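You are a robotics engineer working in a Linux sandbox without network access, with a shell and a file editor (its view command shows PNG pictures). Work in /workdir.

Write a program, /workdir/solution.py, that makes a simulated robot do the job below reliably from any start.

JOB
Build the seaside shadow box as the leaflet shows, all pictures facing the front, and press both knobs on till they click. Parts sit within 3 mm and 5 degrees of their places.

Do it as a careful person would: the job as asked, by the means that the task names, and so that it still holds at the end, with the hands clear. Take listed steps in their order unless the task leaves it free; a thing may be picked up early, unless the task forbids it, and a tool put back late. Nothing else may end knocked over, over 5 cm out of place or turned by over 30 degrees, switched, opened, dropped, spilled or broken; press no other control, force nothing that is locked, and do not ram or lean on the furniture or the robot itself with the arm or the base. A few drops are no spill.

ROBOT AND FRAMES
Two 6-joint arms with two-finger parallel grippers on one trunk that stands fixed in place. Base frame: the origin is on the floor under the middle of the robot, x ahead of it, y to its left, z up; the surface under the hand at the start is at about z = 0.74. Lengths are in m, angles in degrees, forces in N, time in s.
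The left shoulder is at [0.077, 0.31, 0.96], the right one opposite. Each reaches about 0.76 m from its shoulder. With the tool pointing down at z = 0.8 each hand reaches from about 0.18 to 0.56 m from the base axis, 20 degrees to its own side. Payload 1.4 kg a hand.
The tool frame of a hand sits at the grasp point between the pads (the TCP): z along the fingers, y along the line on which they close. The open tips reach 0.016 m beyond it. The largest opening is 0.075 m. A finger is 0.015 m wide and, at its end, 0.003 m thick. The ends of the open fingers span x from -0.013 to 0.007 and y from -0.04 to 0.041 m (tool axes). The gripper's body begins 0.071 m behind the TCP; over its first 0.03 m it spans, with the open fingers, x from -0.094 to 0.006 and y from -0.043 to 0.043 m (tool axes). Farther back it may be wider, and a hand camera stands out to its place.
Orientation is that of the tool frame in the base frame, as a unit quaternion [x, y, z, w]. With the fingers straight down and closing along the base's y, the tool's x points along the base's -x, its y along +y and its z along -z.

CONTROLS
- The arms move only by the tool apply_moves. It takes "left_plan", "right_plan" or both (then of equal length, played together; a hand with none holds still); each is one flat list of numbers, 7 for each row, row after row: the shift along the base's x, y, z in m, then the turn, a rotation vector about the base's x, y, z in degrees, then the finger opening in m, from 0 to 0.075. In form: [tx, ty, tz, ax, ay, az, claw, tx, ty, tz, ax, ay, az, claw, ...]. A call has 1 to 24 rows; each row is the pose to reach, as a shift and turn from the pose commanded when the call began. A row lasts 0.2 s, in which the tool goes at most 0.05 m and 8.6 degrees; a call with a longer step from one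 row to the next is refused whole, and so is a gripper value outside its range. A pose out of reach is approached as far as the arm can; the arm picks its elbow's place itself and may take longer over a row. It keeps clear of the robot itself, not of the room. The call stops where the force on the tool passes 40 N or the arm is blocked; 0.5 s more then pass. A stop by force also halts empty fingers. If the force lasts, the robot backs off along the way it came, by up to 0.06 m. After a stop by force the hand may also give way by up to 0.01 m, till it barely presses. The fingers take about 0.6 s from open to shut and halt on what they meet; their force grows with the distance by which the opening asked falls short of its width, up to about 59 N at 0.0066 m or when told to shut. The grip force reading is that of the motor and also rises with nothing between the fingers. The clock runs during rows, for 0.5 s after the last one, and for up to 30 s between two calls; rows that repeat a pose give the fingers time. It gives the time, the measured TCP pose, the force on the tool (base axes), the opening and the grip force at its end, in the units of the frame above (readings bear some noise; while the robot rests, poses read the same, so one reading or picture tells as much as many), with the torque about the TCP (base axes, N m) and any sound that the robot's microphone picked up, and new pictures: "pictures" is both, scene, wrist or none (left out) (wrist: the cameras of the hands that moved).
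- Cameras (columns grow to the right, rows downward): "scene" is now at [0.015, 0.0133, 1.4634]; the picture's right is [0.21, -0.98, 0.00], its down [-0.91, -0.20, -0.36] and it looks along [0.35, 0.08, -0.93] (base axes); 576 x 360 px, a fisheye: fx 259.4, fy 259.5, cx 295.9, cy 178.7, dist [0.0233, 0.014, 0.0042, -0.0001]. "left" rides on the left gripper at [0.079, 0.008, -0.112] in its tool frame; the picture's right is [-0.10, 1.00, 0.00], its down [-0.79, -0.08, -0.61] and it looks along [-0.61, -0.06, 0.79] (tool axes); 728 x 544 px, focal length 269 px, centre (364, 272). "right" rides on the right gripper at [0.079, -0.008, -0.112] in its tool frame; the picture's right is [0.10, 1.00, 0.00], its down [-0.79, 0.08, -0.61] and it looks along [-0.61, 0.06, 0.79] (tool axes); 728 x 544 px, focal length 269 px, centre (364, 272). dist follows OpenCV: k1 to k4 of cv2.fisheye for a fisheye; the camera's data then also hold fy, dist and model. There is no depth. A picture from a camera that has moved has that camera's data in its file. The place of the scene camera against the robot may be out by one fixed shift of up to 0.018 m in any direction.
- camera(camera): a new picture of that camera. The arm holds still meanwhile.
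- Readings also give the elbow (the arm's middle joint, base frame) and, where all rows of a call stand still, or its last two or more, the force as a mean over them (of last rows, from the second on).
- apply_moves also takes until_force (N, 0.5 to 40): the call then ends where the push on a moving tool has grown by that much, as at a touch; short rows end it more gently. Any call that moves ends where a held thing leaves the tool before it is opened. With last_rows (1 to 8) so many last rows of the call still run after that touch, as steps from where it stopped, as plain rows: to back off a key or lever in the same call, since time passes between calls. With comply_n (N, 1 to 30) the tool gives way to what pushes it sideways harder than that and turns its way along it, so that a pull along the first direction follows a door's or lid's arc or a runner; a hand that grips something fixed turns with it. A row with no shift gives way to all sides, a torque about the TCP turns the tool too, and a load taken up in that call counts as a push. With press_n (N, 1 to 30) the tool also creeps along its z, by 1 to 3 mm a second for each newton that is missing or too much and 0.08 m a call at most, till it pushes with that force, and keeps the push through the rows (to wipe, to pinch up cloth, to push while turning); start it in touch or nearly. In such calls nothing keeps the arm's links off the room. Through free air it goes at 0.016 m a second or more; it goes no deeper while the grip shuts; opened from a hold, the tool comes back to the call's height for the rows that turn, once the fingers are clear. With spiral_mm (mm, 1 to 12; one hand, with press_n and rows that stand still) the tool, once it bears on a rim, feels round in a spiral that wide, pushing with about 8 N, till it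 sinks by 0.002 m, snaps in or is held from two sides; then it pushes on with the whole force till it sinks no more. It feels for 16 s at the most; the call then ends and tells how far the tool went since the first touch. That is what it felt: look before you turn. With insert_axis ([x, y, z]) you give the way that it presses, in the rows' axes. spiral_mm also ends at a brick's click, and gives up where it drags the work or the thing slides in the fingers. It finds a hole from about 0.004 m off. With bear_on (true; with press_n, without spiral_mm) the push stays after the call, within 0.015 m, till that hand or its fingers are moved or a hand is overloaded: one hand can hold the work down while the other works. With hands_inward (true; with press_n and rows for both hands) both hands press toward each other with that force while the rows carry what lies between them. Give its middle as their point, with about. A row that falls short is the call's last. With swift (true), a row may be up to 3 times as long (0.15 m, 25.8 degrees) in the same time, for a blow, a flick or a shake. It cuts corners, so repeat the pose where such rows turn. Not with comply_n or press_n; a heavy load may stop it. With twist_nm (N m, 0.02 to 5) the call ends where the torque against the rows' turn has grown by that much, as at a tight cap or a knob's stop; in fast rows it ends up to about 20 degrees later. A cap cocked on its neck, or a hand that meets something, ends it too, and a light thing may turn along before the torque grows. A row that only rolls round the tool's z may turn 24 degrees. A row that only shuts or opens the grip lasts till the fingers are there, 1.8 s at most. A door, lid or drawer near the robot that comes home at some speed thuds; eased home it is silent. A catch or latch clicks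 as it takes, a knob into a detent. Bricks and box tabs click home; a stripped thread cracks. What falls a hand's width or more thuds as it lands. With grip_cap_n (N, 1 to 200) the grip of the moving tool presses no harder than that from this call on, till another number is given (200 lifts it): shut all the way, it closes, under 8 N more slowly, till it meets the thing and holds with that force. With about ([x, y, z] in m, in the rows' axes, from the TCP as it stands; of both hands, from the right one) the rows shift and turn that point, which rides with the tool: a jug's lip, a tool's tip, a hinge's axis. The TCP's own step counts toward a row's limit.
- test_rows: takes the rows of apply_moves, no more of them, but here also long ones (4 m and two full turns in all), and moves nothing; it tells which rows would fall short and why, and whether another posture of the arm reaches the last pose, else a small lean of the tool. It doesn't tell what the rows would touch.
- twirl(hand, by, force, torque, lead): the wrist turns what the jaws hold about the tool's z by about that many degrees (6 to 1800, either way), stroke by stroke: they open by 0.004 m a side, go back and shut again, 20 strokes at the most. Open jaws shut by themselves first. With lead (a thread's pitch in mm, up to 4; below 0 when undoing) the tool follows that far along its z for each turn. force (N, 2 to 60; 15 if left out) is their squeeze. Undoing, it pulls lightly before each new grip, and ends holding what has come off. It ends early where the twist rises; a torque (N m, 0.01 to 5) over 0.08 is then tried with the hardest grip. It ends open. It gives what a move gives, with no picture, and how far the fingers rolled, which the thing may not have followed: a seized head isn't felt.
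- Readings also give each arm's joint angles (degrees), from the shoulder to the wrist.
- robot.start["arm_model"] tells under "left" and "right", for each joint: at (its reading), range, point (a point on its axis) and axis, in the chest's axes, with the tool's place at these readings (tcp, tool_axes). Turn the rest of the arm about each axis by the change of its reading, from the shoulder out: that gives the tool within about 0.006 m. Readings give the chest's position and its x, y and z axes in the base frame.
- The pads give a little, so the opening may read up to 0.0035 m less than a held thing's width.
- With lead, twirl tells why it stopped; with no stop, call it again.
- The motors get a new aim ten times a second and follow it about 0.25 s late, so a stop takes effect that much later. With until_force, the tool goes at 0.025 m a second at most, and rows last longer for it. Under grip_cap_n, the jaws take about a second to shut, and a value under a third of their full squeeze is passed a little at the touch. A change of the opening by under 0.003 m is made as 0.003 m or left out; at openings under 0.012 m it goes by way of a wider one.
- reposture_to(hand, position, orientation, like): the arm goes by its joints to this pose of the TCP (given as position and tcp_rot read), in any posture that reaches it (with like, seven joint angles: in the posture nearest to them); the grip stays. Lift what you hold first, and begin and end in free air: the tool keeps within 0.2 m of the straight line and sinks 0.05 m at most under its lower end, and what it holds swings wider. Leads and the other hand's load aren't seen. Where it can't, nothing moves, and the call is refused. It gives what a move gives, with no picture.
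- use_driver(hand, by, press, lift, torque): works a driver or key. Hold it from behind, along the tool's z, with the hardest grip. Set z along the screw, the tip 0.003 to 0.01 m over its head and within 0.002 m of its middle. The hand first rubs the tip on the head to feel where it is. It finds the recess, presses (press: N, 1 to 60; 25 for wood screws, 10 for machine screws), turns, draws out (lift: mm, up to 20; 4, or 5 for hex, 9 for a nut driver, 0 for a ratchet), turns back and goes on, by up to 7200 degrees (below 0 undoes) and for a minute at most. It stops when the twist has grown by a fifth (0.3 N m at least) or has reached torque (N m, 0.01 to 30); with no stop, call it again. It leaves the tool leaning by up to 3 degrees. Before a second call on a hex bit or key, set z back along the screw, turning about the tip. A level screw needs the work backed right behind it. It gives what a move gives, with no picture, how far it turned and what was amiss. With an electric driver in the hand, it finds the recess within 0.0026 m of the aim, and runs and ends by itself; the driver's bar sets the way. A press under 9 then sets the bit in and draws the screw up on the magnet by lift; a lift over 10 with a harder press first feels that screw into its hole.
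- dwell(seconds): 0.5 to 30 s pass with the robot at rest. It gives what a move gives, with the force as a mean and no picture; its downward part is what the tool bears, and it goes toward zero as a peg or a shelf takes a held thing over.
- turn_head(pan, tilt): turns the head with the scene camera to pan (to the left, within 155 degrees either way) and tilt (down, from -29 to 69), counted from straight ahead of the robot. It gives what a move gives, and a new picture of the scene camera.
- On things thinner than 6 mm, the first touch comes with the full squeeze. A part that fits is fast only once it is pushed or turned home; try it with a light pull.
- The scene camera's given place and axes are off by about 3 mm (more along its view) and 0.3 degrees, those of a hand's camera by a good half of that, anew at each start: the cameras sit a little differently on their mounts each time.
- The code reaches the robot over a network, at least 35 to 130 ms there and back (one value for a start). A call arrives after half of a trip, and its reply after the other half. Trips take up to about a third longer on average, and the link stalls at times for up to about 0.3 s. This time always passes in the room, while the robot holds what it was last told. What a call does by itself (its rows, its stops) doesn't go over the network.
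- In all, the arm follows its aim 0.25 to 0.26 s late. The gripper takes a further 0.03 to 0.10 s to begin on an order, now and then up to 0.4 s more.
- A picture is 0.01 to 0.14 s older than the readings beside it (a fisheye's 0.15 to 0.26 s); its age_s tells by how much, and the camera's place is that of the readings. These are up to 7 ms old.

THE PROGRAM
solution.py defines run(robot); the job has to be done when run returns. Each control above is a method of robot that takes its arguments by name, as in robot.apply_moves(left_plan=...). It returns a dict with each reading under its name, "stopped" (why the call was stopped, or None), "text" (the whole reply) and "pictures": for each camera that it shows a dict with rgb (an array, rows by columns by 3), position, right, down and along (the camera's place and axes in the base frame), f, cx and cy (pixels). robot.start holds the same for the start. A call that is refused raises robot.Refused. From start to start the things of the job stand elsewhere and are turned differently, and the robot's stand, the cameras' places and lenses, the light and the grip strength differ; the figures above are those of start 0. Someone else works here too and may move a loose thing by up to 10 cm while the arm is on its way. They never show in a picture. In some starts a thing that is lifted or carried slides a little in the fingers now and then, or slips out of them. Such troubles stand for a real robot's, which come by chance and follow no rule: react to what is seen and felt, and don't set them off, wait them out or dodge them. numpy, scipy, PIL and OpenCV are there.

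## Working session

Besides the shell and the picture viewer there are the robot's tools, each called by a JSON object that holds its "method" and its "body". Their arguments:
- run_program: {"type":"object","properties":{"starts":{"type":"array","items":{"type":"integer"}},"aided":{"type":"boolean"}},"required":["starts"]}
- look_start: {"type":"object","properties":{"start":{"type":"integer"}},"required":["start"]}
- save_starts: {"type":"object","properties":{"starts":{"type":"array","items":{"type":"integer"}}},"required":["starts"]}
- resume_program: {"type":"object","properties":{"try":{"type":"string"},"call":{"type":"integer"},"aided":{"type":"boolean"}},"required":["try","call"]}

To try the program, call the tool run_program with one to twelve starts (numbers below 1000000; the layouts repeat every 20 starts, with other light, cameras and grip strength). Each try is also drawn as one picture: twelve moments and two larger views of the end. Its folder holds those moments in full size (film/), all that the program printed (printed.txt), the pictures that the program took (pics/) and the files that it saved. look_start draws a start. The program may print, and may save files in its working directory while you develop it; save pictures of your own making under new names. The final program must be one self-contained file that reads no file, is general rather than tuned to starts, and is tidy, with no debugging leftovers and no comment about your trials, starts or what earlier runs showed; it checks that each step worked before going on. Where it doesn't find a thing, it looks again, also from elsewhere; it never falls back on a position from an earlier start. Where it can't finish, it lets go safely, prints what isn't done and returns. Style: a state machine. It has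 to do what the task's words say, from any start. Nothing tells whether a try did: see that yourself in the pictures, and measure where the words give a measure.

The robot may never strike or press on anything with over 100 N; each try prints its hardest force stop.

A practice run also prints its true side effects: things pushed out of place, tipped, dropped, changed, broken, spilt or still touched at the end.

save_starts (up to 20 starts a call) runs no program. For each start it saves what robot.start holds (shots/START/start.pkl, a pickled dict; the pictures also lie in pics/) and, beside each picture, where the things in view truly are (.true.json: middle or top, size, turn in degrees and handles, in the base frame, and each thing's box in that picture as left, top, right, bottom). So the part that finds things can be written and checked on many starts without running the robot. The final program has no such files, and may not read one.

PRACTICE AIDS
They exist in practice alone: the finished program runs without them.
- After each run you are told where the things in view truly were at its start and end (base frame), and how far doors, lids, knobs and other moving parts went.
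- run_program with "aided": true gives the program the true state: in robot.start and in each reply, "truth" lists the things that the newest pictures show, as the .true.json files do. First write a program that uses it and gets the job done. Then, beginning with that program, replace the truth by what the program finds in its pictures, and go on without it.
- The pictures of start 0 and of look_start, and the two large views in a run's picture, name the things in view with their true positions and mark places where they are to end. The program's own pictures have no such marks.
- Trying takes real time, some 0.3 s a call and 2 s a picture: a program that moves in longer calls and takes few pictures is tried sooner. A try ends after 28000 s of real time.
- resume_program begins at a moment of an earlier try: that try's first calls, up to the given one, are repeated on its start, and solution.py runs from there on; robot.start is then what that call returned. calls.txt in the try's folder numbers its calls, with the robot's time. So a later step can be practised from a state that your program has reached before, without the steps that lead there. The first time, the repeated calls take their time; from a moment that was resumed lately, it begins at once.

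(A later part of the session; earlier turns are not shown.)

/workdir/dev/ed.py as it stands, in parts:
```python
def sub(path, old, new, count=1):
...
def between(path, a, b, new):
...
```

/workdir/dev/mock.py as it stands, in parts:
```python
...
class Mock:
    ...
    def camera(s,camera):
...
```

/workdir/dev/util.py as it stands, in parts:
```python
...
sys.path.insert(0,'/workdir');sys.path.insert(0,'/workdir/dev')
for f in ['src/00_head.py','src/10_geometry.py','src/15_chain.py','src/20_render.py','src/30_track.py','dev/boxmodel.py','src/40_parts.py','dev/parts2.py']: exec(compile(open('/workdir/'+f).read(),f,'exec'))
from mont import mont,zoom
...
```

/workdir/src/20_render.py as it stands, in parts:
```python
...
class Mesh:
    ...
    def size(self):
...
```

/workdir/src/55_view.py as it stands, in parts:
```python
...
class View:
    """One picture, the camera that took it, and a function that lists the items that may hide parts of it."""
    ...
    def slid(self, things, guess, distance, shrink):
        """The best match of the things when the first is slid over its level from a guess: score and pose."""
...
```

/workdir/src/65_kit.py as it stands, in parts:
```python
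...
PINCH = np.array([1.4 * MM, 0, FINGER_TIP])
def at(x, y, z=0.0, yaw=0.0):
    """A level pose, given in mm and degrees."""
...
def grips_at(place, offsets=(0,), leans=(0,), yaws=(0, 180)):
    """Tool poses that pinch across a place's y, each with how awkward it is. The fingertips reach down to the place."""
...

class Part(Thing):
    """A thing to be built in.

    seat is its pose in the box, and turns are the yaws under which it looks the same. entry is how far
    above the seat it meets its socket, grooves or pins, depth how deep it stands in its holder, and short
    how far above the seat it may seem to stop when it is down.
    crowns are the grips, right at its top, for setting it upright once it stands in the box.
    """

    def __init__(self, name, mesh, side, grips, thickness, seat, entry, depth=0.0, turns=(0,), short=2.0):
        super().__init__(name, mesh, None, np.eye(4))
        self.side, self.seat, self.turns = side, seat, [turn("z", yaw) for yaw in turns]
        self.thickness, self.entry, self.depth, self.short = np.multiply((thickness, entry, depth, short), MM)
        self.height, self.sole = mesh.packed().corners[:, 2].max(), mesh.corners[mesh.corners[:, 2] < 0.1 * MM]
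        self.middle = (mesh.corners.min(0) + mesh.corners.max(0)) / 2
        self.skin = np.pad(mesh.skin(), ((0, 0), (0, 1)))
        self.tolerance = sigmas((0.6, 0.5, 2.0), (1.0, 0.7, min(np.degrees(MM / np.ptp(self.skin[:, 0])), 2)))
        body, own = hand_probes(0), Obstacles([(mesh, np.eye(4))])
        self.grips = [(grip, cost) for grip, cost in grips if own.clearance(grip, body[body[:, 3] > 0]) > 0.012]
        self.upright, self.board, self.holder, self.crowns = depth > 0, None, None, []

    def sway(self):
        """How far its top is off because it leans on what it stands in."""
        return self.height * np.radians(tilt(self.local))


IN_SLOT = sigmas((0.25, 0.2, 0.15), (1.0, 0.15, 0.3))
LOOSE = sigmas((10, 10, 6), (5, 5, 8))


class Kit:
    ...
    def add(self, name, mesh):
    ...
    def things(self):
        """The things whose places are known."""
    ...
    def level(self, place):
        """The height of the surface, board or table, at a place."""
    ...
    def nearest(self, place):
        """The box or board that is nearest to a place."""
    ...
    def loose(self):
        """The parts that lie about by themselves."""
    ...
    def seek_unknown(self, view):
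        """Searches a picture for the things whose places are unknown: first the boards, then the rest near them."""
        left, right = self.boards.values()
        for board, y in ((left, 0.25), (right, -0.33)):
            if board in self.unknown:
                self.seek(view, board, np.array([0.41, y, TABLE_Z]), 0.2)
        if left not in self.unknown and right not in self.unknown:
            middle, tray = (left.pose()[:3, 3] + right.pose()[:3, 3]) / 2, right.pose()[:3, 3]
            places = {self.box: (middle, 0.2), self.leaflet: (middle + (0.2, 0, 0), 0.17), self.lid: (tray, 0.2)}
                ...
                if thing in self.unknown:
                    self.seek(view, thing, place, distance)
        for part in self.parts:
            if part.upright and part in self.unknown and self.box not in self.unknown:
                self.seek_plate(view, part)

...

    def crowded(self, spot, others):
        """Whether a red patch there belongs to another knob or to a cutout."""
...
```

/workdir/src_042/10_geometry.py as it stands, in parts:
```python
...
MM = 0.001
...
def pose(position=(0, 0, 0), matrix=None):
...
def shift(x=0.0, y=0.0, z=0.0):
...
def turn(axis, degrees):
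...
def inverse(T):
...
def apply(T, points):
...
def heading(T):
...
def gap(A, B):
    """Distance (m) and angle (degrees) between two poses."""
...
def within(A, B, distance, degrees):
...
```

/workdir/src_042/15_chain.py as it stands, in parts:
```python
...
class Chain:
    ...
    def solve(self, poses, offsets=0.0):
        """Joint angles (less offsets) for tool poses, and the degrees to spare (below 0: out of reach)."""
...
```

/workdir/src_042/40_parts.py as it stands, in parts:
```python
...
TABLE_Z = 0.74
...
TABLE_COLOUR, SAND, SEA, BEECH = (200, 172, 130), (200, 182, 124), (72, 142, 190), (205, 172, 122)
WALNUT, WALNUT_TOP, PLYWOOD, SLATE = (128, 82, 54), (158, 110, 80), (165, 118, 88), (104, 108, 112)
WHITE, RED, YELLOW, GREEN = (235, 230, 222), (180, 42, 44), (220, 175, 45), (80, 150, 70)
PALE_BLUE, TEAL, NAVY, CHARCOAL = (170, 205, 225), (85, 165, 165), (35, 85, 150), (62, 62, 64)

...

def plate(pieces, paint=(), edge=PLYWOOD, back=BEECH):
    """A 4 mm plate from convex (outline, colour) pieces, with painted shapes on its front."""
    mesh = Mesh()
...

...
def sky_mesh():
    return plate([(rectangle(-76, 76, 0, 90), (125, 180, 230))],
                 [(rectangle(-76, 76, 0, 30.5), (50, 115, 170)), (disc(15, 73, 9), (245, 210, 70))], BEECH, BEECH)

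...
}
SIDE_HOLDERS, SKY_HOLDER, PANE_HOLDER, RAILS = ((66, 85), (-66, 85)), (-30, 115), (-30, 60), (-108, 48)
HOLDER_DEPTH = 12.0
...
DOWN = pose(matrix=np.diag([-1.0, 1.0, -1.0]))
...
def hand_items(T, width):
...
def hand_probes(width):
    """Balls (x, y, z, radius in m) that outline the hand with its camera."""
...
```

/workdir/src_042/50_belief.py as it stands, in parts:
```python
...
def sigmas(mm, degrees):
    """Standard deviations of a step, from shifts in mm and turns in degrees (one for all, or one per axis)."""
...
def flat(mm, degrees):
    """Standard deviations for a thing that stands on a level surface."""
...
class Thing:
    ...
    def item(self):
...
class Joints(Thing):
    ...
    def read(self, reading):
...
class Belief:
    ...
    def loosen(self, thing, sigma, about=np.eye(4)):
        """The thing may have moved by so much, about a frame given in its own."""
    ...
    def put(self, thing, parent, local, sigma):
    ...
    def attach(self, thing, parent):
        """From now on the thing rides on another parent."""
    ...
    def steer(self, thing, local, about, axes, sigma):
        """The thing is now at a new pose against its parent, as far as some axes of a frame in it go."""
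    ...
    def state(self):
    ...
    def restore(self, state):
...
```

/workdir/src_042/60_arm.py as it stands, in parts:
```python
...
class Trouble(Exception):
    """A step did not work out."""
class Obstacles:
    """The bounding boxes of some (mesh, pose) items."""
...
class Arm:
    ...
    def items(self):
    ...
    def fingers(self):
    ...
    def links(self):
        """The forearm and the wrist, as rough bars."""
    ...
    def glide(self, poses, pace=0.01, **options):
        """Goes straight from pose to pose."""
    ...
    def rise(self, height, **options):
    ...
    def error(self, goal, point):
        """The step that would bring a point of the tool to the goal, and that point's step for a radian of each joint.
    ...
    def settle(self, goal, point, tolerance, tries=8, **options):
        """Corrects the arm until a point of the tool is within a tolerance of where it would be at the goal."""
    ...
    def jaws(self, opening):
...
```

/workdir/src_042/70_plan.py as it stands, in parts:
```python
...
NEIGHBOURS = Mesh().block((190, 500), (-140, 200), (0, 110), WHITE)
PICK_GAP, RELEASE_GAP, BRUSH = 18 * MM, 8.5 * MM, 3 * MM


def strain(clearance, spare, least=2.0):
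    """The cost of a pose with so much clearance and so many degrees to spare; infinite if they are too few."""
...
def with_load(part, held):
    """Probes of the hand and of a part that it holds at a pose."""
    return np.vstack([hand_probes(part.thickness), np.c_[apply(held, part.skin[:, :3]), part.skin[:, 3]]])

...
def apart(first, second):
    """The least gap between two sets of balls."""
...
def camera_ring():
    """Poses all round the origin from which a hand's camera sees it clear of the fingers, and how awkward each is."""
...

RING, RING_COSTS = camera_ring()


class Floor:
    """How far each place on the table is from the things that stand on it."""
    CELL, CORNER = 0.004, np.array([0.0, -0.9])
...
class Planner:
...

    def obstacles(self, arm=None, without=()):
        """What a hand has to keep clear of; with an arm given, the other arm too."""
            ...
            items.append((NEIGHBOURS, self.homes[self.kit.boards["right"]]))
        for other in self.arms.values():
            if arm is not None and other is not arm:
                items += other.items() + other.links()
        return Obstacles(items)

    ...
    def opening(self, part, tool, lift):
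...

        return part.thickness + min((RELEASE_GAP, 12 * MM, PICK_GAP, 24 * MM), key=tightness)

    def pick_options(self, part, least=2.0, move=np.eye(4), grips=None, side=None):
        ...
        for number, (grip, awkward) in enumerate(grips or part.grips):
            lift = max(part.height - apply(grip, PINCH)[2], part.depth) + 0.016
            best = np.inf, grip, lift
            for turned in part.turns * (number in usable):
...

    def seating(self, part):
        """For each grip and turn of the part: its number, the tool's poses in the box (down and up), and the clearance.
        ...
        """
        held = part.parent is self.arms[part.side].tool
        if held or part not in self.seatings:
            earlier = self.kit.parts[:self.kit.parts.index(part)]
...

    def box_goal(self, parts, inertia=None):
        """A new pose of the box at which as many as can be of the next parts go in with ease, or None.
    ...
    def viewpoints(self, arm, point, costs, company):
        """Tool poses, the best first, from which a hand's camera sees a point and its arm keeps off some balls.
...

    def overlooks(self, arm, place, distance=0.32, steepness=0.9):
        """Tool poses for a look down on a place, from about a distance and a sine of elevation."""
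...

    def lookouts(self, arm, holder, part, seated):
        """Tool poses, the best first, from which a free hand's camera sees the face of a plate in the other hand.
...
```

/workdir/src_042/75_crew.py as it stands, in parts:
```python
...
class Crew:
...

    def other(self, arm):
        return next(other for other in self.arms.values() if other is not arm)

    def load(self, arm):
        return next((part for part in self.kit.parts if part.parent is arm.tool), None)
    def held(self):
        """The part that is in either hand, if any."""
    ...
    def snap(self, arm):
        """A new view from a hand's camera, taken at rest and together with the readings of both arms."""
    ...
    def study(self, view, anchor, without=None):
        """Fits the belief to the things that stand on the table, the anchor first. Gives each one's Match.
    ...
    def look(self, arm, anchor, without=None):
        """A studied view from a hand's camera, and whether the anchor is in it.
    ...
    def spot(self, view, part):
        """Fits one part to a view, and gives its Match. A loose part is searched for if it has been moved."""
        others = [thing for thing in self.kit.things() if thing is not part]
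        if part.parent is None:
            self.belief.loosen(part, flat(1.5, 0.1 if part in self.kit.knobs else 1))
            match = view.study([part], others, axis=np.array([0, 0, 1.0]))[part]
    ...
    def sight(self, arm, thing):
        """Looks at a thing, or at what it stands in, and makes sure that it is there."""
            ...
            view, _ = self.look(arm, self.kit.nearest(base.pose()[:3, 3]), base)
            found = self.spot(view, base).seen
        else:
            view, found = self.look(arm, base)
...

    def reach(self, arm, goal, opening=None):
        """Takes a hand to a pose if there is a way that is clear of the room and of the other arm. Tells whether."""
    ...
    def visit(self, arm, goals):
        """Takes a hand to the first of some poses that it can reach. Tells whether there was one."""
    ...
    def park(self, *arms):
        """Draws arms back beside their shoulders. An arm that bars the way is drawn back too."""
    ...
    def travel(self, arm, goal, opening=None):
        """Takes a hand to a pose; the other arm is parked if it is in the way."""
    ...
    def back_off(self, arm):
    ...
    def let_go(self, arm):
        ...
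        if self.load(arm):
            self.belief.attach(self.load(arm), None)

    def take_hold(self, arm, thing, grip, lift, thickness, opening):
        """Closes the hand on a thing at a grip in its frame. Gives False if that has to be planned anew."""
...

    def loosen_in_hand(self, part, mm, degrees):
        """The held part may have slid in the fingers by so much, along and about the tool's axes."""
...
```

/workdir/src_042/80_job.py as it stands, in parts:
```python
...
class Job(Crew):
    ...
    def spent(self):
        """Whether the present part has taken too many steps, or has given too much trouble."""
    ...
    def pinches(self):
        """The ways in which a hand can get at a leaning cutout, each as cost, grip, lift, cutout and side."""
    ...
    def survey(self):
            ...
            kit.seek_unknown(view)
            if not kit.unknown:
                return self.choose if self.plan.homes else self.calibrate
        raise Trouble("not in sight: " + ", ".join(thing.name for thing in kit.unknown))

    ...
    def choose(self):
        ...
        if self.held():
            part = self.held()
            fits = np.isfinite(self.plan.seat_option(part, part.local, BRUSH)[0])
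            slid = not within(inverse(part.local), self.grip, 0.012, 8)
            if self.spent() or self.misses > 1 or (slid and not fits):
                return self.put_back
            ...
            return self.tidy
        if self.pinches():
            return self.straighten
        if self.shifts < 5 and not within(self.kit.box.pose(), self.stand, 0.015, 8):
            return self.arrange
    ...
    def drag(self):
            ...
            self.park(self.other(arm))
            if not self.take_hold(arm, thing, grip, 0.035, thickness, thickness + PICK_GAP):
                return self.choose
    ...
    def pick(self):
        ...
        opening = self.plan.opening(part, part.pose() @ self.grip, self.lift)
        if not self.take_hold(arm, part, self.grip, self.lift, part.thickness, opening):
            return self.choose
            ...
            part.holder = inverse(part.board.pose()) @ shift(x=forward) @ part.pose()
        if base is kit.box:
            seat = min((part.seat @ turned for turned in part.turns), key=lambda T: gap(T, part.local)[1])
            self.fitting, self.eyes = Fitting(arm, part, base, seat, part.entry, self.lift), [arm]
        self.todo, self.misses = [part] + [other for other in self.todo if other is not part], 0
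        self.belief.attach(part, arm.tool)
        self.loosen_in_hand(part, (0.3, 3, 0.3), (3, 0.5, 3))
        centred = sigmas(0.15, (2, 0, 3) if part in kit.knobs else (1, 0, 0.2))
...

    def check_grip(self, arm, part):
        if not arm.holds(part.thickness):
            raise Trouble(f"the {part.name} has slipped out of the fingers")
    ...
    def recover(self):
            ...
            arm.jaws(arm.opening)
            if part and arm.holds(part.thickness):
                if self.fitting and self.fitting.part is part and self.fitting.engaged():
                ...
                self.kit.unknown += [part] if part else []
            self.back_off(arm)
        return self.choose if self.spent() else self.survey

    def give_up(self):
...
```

```bash
cd /workdir && cat dev/ed.py && python3 - <<'E'
exec(open('/workdir/dev/ed.py').read())
# ---- parts
sub('src/40_parts.py','PALE_BLUE, TEAL, NAVY, CHARCOAL = (170, 205, 225), (85, 165, 165), (35, 85, 150), (62, 62, 64)',
    'PALE_BLUE, TEAL, NAVY, CHARCOAL, BIRCH = (170, 205, 225), (85, 165, 165), (35, 85, 150), (62, 62, 64), (205, 164, 110)')
sub('src/40_parts.py','edge=PLYWOOD, back=BEECH','edge=PLYWOOD, back=BIRCH')
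sub('src/40_parts.py','(245, 210, 70))], BEECH, BEECH)','(245, 210, 70))], BEECH)')
sub('src/40_parts.py','''SIDE_HOLDERS, SKY''','''# Where the fingers can span a plate that lies flat: the middle (x, z), the degrees from its height, and the width.
SPANS = {
    "surf": [(x, 12.5, 0, 25) for x in (-18.3, 18.3)] + [(x, 17.2, 0, 15.5) for x in (-54.9, 54.9)],
    "beach huts": [(0, 17, 90, 60), (0, 22.5, 0, 45), (0, 3, 90, 30)],
    "boat": [(0, 10, 90, 18), (0, 4, 90, 18)],
    "wave": [(x, 18, 0, 36) for x in (-33, -11, 11, 33)] + [(x, 22.7, 0, 26.5) for x in (-55, 55)],
    "pier": [(10, 22, 0, 44), (28, 26.7, 0, 34.5), (0, 3, 90, 38), (0, 20, 90, 68)],
    "lighthouse": [(0, 36, 90, 18.6), (0, 14, 90, 35.5), (0, 3, 90, 22)],
    "big wheel": [(0, 58, angle, 58) for angle in (60, 90, 120)] + [(0, 3, 90, 26)],
}
SIDE_HOLDERS, SKY''')
# ---- kit
sub('src/65_kit.py','''class Part(Thing):''','''def edge_holds(spans):
    """Ways to hold a plate across its edges, from either face, each as grip, awkwardness and width."""
    return [(grip, awkward + 6 / depth, width * MM)
            for (x, z, angle, width), face, depth in itertools.product(spans, (90, -90), (4, 1.5))
            for grip, awkward in grips_at(at(x, 0, z) @ turn("y", angle) @ turn("x", face) @ at(0, 0, -depth),
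                                          leans=(0, 15, -15, 30, -30))]


class Part(Thing):''')
sub('src/65_kit.py','''        self.upright, self.board, self.holder, self.crowns = depth > 0, None, None, []
''','''        self.upright, self.board, self.holder, self.crowns = depth > 0, None, None, []
        self.makeshifts, self.clasp = edge_holds(SPANS.get(name, ())), None

    def girth(self):
        """How far it keeps the fingers apart, as it is held now."""
        return self.clasp or self.thickness

    def lift(self, grip):
        """How far the hand has to rise from a grip to be clear of it, or to have drawn it out of its holder."""
        return max(self.height - apply(grip, PINCH)[2], self.depth) + 0.016
''')
between('src/65_kit.py','''        for part in self.parts:
            if part.upright and part in self.unknown and''','''    def crowded(''','''
    def stances(self, plate, dropped):
        """Poses in which a plate may have come to rest below a pose: flat any way round, or else turned but little."""
        step = 0.9 / plate.mesh.size()
        angles = [*itertools.product(np.arange(0, 360, step), (90, -90)),
                  *itertools.product(np.arange(-28, 29, step), (0, 25, -25, 50, -50, 70, -70, 112, -112))]
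        for offset, (yaw, lean) in itertools.product(itertools.product((-0.06, 0, 0.06), repeat=2), angles):
            place = apply(dropped, plate.middle)[:2] + offset
            T = turn("z", heading(dropped) + yaw) @ turn("x", lean) @ shift(*-plate.middle)
            yield shift(*place, self.level((*place, TABLE_Z)) - apply(T, plate.mesh.corners)[:, 2].min()) @ T

    def rummage(self, view, plate, dropped):
        """Searches a picture for a dropped plate. Tells whether it shows best where the last picture showed it."""
        belief, others, before = self.belief, self.things(), self.belief.state()
        novel = View(belief, view.picture, view.camera, view.screens)
        novel.explained = [other.item() for other in others]

        def scored(guess, distance, shrink):
            novel.ground = SLATE if self.level(apply(guess, plate.middle)) > TABLE_Z else None
            return novel.slid([plate], guess, distance, shrink)

        def fitted(guess):
            belief.restore(before)
            for _ in range(2 * (guess is not None)):
                belief.put(plate, None, guess, sigmas(8, 12))
                view.study([plate], others, 3)
                guess = plate.pose()
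                belief.restore(before)
                belief.put(plate, None, guess, sigmas(8, 12))
            match = view.study([plate], others, None if guess is None else 0)[plate]
            turned = gap(plate.pose(), dropped)[1] / 180
            merit = scored(plate.pose(), 0.001, 1)[0] * match.share * match.clear * np.sqrt(match.count)
            return merit * (1 - 0.2 * turned), belief.state()

        guesses = self.stances(plate, dropped)
        for distance, shrink, keep in ((0.04, 2, 60), (0.008, 1, 60)):
            ranked = sorted((scored(guess, distance, shrink) for guess in guesses), key=lambda pair: -pair[0])
            guesses = [guess for _, guess in ranked[:keep]]
        distinct = [plate.board.pose() @ plate.holder, self.box.pose() @ plate.seat]
        for guess in guesses:
            if len(distinct) < 12 and not any(within(guess, other, 0.01, 8) for other in distinct):
                distinct.append(guess)
        former, best = fitted(None), max(map(fitted, distinct), key=by_first)
        confirmed = former[0] > max(0.75 * best[0], 3)
        belief.restore(former[1] if confirmed else best[1])
        return confirmed

    def file_plate(self, plate):
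        """A plate that has been found again may have sunk back into its holder, or into its seat."""
        self.unknown.remove(plate)
        for base, local in ((plate.board, plate.holder), (self.box, plate.seat)):
            if any(within(plate.pose(), base.pose() @ local @ turned, 4 * MM, 7) for turned in plate.turns):
                self.belief.put(plate, base, local, IN_SLOT)

''')
# ---- planner
sub('src/70_plan.py','hand_probes(part.thickness), np.c_[apply(held','hand_probes(part.girth()), np.c_[apply(held')
sub('src/70_plan.py','''            lift = max(part.height - apply(grip, PINCH)[2], part.depth) + 0.016
''','''            lift = part.lift(grip)
''')
sub('src/70_plan.py','''    def box_goal(self''','''    def salvage(self, plate):
        """How to take up a fallen plate: arm, grip, width if the hold is a makeshift, and opening. Or None."""
        obstacles, found = self.obstacles(without=[plate]), []
        holds = [(*plate.grips[number], None) for number in {option[0] for option in self.seating(plate)}]
        for (grip, awkward, clasp), arm in itertools.product(holds + plate.makeshifts, self.arms.values()):
            tool = plate.pose() @ grip
            tools = tool, tool @ shift(z=-RUN_UP / 2), tool @ shift(z=-RUN_UP), shift(z=RUN_UP) @ tool
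            spare = arm.solve(tools)[1].min()
            for play in (8 * MM, 14 * MM, 20 * MM) * int(spare > 3):
                opening = min((clasp or plate.thickness) + play, arm.WIDEST)
                hands = [(tool, hand_probes(clasp or plate.thickness))] + [(T, hand_probes(opening)) for T in tools[:3]]
                clearance = min(obstacles.clearance(*hand) for hand in hands) + BRUSH
                cost = awkward + strain(clearance, spare) + 0.03 / (opening - (clasp or plate.thickness))
                found.append((cost + 6 * bool(clasp), arm, grip, clasp, opening))
        for cost, arm, grip, clasp, opening in sorted(found, key=by_first)[:40]:
            if np.isfinite(cost) and (not clasp or self.meeting(plate, arm, inverse(grip), clasp)):
                return arm, grip, clasp, opening
        return None

    def meeting(self, plate, giver, held, width):
        """Where a plate can be passed over in the air: the giver's tool pose and the taker's grip. Or None."""
        taker, grips, hand = self.other(giver), [], hand_probes(plate.thickness + WIDE_GAP)
        giving = Obstacles(hand_items(inverse(held), width) + hand_items(inverse(held), width + WIDE_GAP / 2))
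        for number, tools, seating in self.seating(plate, False):
            grip, awkward = plate.grips[number]
            clearance = min(giving.clearance(grip @ shift(z=-back), hand) for back in (0, 0.03, 0.06))
            seated = strain(seating, taker.solve(self.kit.box.pose() @ tools)[1].min(), 3)
            if clearance > 5 * MM:
                grips.append((awkward + 0.04 / clearance + min(seated, 15), grip))
        middle = np.mean([home[1, 3] for home in self.homes.values()])
        plates = shift(y=middle / 2) @ MID_AIR @ held
        angles, spare = giver.solve(plates @ inverse(held))
        plates, angles, spare = plates[spare > 10], angles[spare > 10], spare[spare > 10]
        obstacles, loaded = self.obstacles(without=[plate]), with_load(plate, held)
        for _, grip in sorted(grips, key=by_first)[:8]:
            ways = plates[:, None] @ [grip, grip @ shift(z=-2 * RUN_UP)]
            others, least = taker.solve(ways)
            least = np.minimum(least.min(1), spare)
            for k in np.argsort(-least)[:min((least > 10).sum(), 40)]:
                balls, tool = giver.balls(angles[k]), plates[k] @ inverse(held)
                gaps = [obstacles.clearance(tool, loaded), *(obstacles.clearance(T, hand) for T in ways[k])]
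                near, far = (taker.balls(joints) for joints in others[k])
                if min(gaps) > 0.03 and apart(balls, far) > 0.05 and apart(*(b[b[:, 3] > 0] for b in (balls, near))) > 0.02:
                    return tool, grip
        return None

    def box_goal(self''')
sub('src/70_plan.py','''    def seating(self, part):''','''    def seating(self, part, as_held=True):''')
sub('src/70_plan.py','''        held = part.parent is self.arms[part.side].tool
''','''        held = as_held and part.parent is self.arms[part.side].tool
''')
sub('src/70_plan.py','''PICK_GAP, RELEASE_GAP, BRUSH = 18 * MM, 8.5 * MM, 3 * MM
''','''WIDE_GAP, PICK_GAP, RELEASE_GAP, BRUSH, RUN_UP = 24 * MM, 18 * MM, 8.5 * MM, 3 * MM, 45 * MM
''')
sub('src/70_plan.py','PICK_GAP, 24 * MM), key','PICK_GAP, WIDE_GAP), key')
sub('src/70_plan.py','''RING, RING_COSTS = camera_ring()
''','''RING, RING_COSTS = camera_ring()
MID_AIR = np.array([shift(x, 0, z) @ turn("z", azimuth) @ turn("y", lean) @ turn("z", roll - azimuth) @ DOWN
                    for x in (0.33, 0.4, 0.47) for z in (0.92, 0.98) for lean in (15, 35, 55, 75)
                    for azimuth in range(0, 360, 30) for roll in range(0, 360, 20)])
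''')
sub('src/70_plan.py','''    def obstacles(self, arm=None''','''    def other(self, arm):
        return next(other for other in self.arms.values() if other is not arm)

    def obstacles(self, arm=None''')
sub('src/70_plan.py','''        for other in self.arms.values():
            if arm is not None and other is not arm:
                items += other.items() + other.links()
''','''        if arm:
            items += self.other(arm).items() + self.other(arm).links()
''')
between('src/70_plan.py','''    def overlooks(''','''    def lookouts(''','''    def overlooks(self, arm, place, distance=0.32, steepness=0.9, dislikes=0):
        """Tool poses for a look down on a place, from about a distance and a sine of elevation."""
        distances, other = np.linalg.norm(RING[:, :3, 3], axis=1), self.other(arm)
        costs = dislikes + np.abs(distances - distance) / 0.05 + np.abs(RING[:, 2, 3] / distances - steepness) / 0.1
        return self.viewpoints(arm, np.add(place, (0, 0, 0.03)), costs, other.balls(other.joints.angles))

''')
# ---- crew
sub('src/75_crew.py','''        return next(other for other in self.arms.values() if other is not arm)
''','''        return self.plan.other(arm)
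''')
sub('src/75_crew.py','''        if part.parent is None:
            self.belief.loosen(part, flat(1.5''','''        if part.parent is None and part.upright:
            self.belief.loosen(part, sigmas(0.3, 0.3))
            return view.study([part], others)[part]
        if part.parent is None:
            self.belief.loosen(part, flat(1.5''')
sub('src/75_crew.py','''            found = self.spot(view, base).seen
''','''            match = self.spot(view, base)
            found = match.seen or (base.upright and not match.missing)
''')
sub('src/75_crew.py','''    def reach(self''','''    def face_off(self, giver, taker):
        """Each hand's camera looks at the other's fingers and at the plate between them."""
        for arm in (giver, taker):
            other, picture = self.other(arm), self.snap(arm).picture
            other.tool.mesh = other.fingers()
            view = View(self.belief, picture, arm.camera, lambda: arm.items() + other.items()[2:])
            shown = [other.tool, self.held()]
            view.study(shown, [thing for thing in self.kit.things() if thing not in shown])

    def reach(self''')
sub('src/75_crew.py','''            self.belief.attach(self.load(arm), None)
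''','''            self.load(arm).clasp = None
            self.belief.attach(self.load(arm), None)
''')
between('src/75_crew.py','''    def take_hold(''','''    def loosen_in_hand(''','''    def take_hold(self, arm, thing, grip, way, thickness, opening):
        """Closes the hand on a thing at a grip in its frame. way leads from there to where the hand sets out.

        Gives False if that has to be planned anew.
        """
        aimed, back = thing.pose() @ grip, shift(*way)
        self.travel(arm, back @ aimed, opening)
        self.sight(arm, thing)
        above, play = back @ thing.pose() @ grip, opening - thickness
        if not within(thing.pose() @ grip, aimed, 0.012, 8) or arm.solve(above)[1] < 2:
            return False
        aimed = thing.pose() @ grip
        arm.settle(above, PINCH, sigmas((3, play / MM / 9, 6), 1.5), 4)
        if abs(arm.error(above, PINCH)[0][1]) > play / 4:
            return False
        arm.glide([shift(z=0.002) @ aimed], pace=0.006)
        if arm.error(aimed, PINCH)[0][2] < -0.011:
            arm.glide([back @ arm.pose()])
            raise Trouble(f"the fingers have come down on something by the {thing.name}")
        self.sight(arm, thing)
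        if not within(thing.pose() @ grip, aimed, 0.006, 6):
            arm.glide([back @ arm.pose()])
            return False
        for higher in (0, 2.5 * MM):
            arm.settle(shift(z=higher) @ thing.pose() @ grip, PINCH, sigmas((1.5, 0.7, 1.5), (1.0, 1.5, 0.7)), 6)
            arm.jaws(0.0)
            if arm.holds(thickness):
                return True
            closed = arm.width
            arm.jaws(opening)
            self.sight(arm, thing)
            if closed < thickness or not within(thing.pose() @ grip, aimed, 0.006, 6):
                break
        raise Trouble(f"the fingers closed to {closed / MM:.1f} mm on the {thing.name}")

    def take_in(self, arm, part, grip):
        """From now on the part rides on a hand, whose fingers have centred it as they closed."""
        part.side = arm.side
        self.belief.attach(part, arm.tool)
        self.loosen_in_hand(part, (0.3, 3, 0.3), (3, 0.5, 3))
        centred = sigmas(0.5, 3) if part.clasp else sigmas(0.15, (2, 0, 3) if part in self.kit.knobs else (1, 0, 0.2))
        self.belief.steer(part, inverse(grip), inverse(part.local) @ shift(*PINCH), slice(1, 6, 2), centred)

''')
# ---- job
sub('src/80_job.py','''            if not kit.unknown:
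                return self.choose if self.plan.homes else self.calibrate
''','''            if all(thing in kit.parts and thing.upright for thing in kit.unknown):
                return self.choose if self.plan.homes else self.calibrate
''')
sub('src/80_job.py','''            part = self.held()
            fits =''','''            part = self.held()
            if part.clasp:
                return self.give_up if self.spent() else self.hand_over
            fits =''')
sub('src/80_job.py','''        if self.pinches():
            return self.straighten
''','''        if self.todo[0].upright and self.todo[0].parent is None:
            return self.rummage if self.kit.unknown else self.retrieve
        if self.pinches():
            return self.straighten
''')
sub('src/80_job.py','thing, grip, 0.035, thickness','thing, grip, (0, 0, 0.035), thickness')
sub('src/80_job.py','self.grip, self.lift, part.thickness, opening','self.grip, (0, 0, self.lift), part.thickness, opening')
between('src/80_job.py','''        self.belief.attach(part, arm.tool)
''','''        if base is kit.box:
            return self.insert''','''        self.take_in(arm, part, self.grip)
''')
sub('src/80_job.py','''    def check_grip(self, arm, part):
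        if not arm.holds(part.thickness):''','''    def rummage(self):
        """Looks for a dropped plate from one side after another, until two pictures agree on how it lies."""
        plate, kit = self.todo[0], self.kit
        dropped, ring = plate.pose(), RING[:, :3, 3]
        place = np.r_[apply(dropped, plate.middle)[:2], TABLE_Z]
        dislikes = -10 * np.abs(ring @ turn("z", heading(dropped))[:3, 1])
        for arm in [self.arms[plate.side]] * 4 + [self.other(self.arms[plate.side])] * 2:
            self.park(self.other(arm))
            if self.visit(arm, self.plan.overlooks(arm, place, 0.3, 0.85, dislikes)):
                dislikes = dislikes + 4 * np.exp(-((place + ring - arm.camera.pose()[:3, 3]) ** 2).sum(1) / 0.02)
                if kit.rummage(self.look(arm, kit.nearest(place))[0], plate, dropped):
                    kit.file_plate(plate)
                    return self.choose
        self.belief.put(plate, None, dropped, LOOSE)
        raise Trouble(f"the dropped {plate.name} is not in sight")

    def retrieve(self):
        """Takes up a fallen plate, in a makeshift hold if it cannot be had in the usual one."""
        plate = self.todo[0]
        choice = self.plan.salvage(plate)
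        if choice is None:
            raise Trouble(f"the fallen {plate.name} cannot be gripped")
        arm, self.grip, clasp, opening = choice
        way = -RUN_UP * (plate.pose() @ self.grip)[:3, 2]
        if self.take_hold(arm, plate, self.grip, way, clasp or plate.thickness, opening):
            plate.clasp, self.lift, self.misses = clasp, plate.lift(self.grip), 0
            self.take_in(arm, plate, self.grip)
            arm.rise(RUN_UP, pace=0.004)
            self.check_grip(arm, plate)
        return self.choose

    def hand_over(self):
        """Passes a plate from its makeshift hold to the other hand, which takes it in the usual way."""
        plate = self.held()
        giver, taker = self.arms[plate.side], self.other(self.arms[plate.side])
        self.park(taker)
        self.loosen_in_hand(plate, 1, 3)
        self.spot(self.snap(giver), plate)
        meeting = self.plan.meeting(plate, giver, plate.local, plate.clasp)
        if meeting is None:
            raise Trouble(f"the {plate.name} cannot be passed over")
        tool, self.grip = meeting
        self.travel(giver, tool)
        self.check_grip(giver, plate)
        self.travel(taker, plate.pose() @ self.grip @ shift(z=-2 * RUN_UP), plate.thickness + WIDE_GAP)
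        for back in (RUN_UP, 0):
            taker.glide([plate.pose() @ self.grip @ shift(z=-back)], pace=0.006)
            self.face_off(giver, taker)
            taker.settle(plate.pose() @ self.grip @ shift(z=-back), PINCH, sigmas(1, 1), 5)
        taker.jaws(0.0)
        leaver = giver if taker.holds(plate.thickness) else taker
        opening = (plate.clasp if leaver is giver else plate.thickness) + WIDE_GAP / 2
        if leaver is giver:
            plate.clasp, self.lift = None, plate.lift(self.grip)
            self.take_in(taker, plate, self.grip)
        leaver.jaws(opening)
        leaver.glide([leaver.pose() @ shift(z=-RUN_UP)], pace=0.006)
        self.check_grip(self.other(leaver), plate)
        return self.choose

    def check_grip(self, arm, part):
        if not arm.holds(part.girth()):''')
sub('src/80_job.py','''            if part and arm.holds(part.thickness):''','''            if part and arm.holds(part.girth()):''')
sub('src/80_job.py','''            self.back_off(arm)
        return self.choose if self.spent() else self.survey''','''            self.back_off(arm)
        self.kit.unknown += [part for part in self.kit.loose() if part.upright]
        return self.choose if self.spent() else self.survey''')
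E
./build.sh dev/dbg.py; awk 'length>120' src/*.py
```

```text
def sub(path, old, new, count=1):
    path='/workdir/src/'+path if '/' not in path else path
    s=open(path).read()
    assert s.count(old)>=1,(path,old)
    assert count!=1 or s.count(old)==1,(path,old,s.count(old))
    open(path,'w').write(s.replace(old,new))
def between(path, a, b, new):
    path='/workdir/src/'+path if '/' not in path else path
    s=open(path).read();assert s.count(a)==1,(a,s.count(a));i=s.index(a);j=s.index(b,i) if b else len(s)
    open(path,'w').write(s[:i]+new+s[j:])
3114 solution.py
                if min(gaps) > 0.03 and apart(balls, far) > 0.05 and apart(*(b[b[:, 3] > 0] for b in (balls, near))) > 0.02:
```

```bash
cd /workdir && ls && ls dev && wc -l src/*.py && awk 'length>120 {print FILENAME": "FNR}' src/*.py && cat build.sh
```

```text
__pycache__
build.sh
dev
final_040.py
lib0.py
mont.py
old
pics
runs
shots
solution.py
src
src_018
src_020
src_021
src_024
src_026
src_027
src_033
src_035
src_039
src_040
src_042
start0
tab.py
tab.txt
v
al.py
ba.py
base.py
boxmodel.py
boxpar.pkl
cam.py
cams.pkl
camsL.pkl
camsLR.pkl
camsR.pkl
cheat.py
click_box.py
collect.py
dbg.py
drop.py
e1.py
e2.py
e3.py
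e4.py
e5.py
ed.py
exp2.py
f1.py
f10.py
f11.py
f12.py
f2.py
f3.py
f4.py
f5.py
f6.py
f7.py
f8.py
f9.py
falls.py
fg.py
fin.py
fingerpar.pkl
fs.py
hv.py
hv2.py
kin.py
kn.py
lk.py
load.py
m2.py
mkres.py
mock.py
ms.py
off.py
off2.py
one.py
ortho.py
p1.py
pair.py
panelpar.pkl
parts2.py
pf.py
pl.py
rect.py
refit.py
rp104.py
s1.py
sag.py
sag2.py
sh.py
sm.sh
st2.py
t1.py
t2.py
t3.py
t4.py
t5.py
tips.py
tl.py
truth.py
util.py
wl.py
x1.py
x1a.py
     9 src/00_head.py
    93 src/10_geometry.py
    76 src/15_chain.py
   170 src/20_render.py
   204 src/30_track.py
   280 src/40_parts.py
   137 src/50_belief.py
   218 src/55_view.py
   280 src/60_arm.py
   241 src/65_kit.py
   397 src/70_plan.py
    89 src/72_fitting.py
   318 src/75_crew.py
   470 src/80_job.py
  2982 total
src/70_plan.py: 258
#!/bin/bash
# usage: build.sh [extra dev files]
cd /workdir; cat src/*.py "$@" > solution.py; python3 -m py_compile solution.py && wc -l solution.py
```

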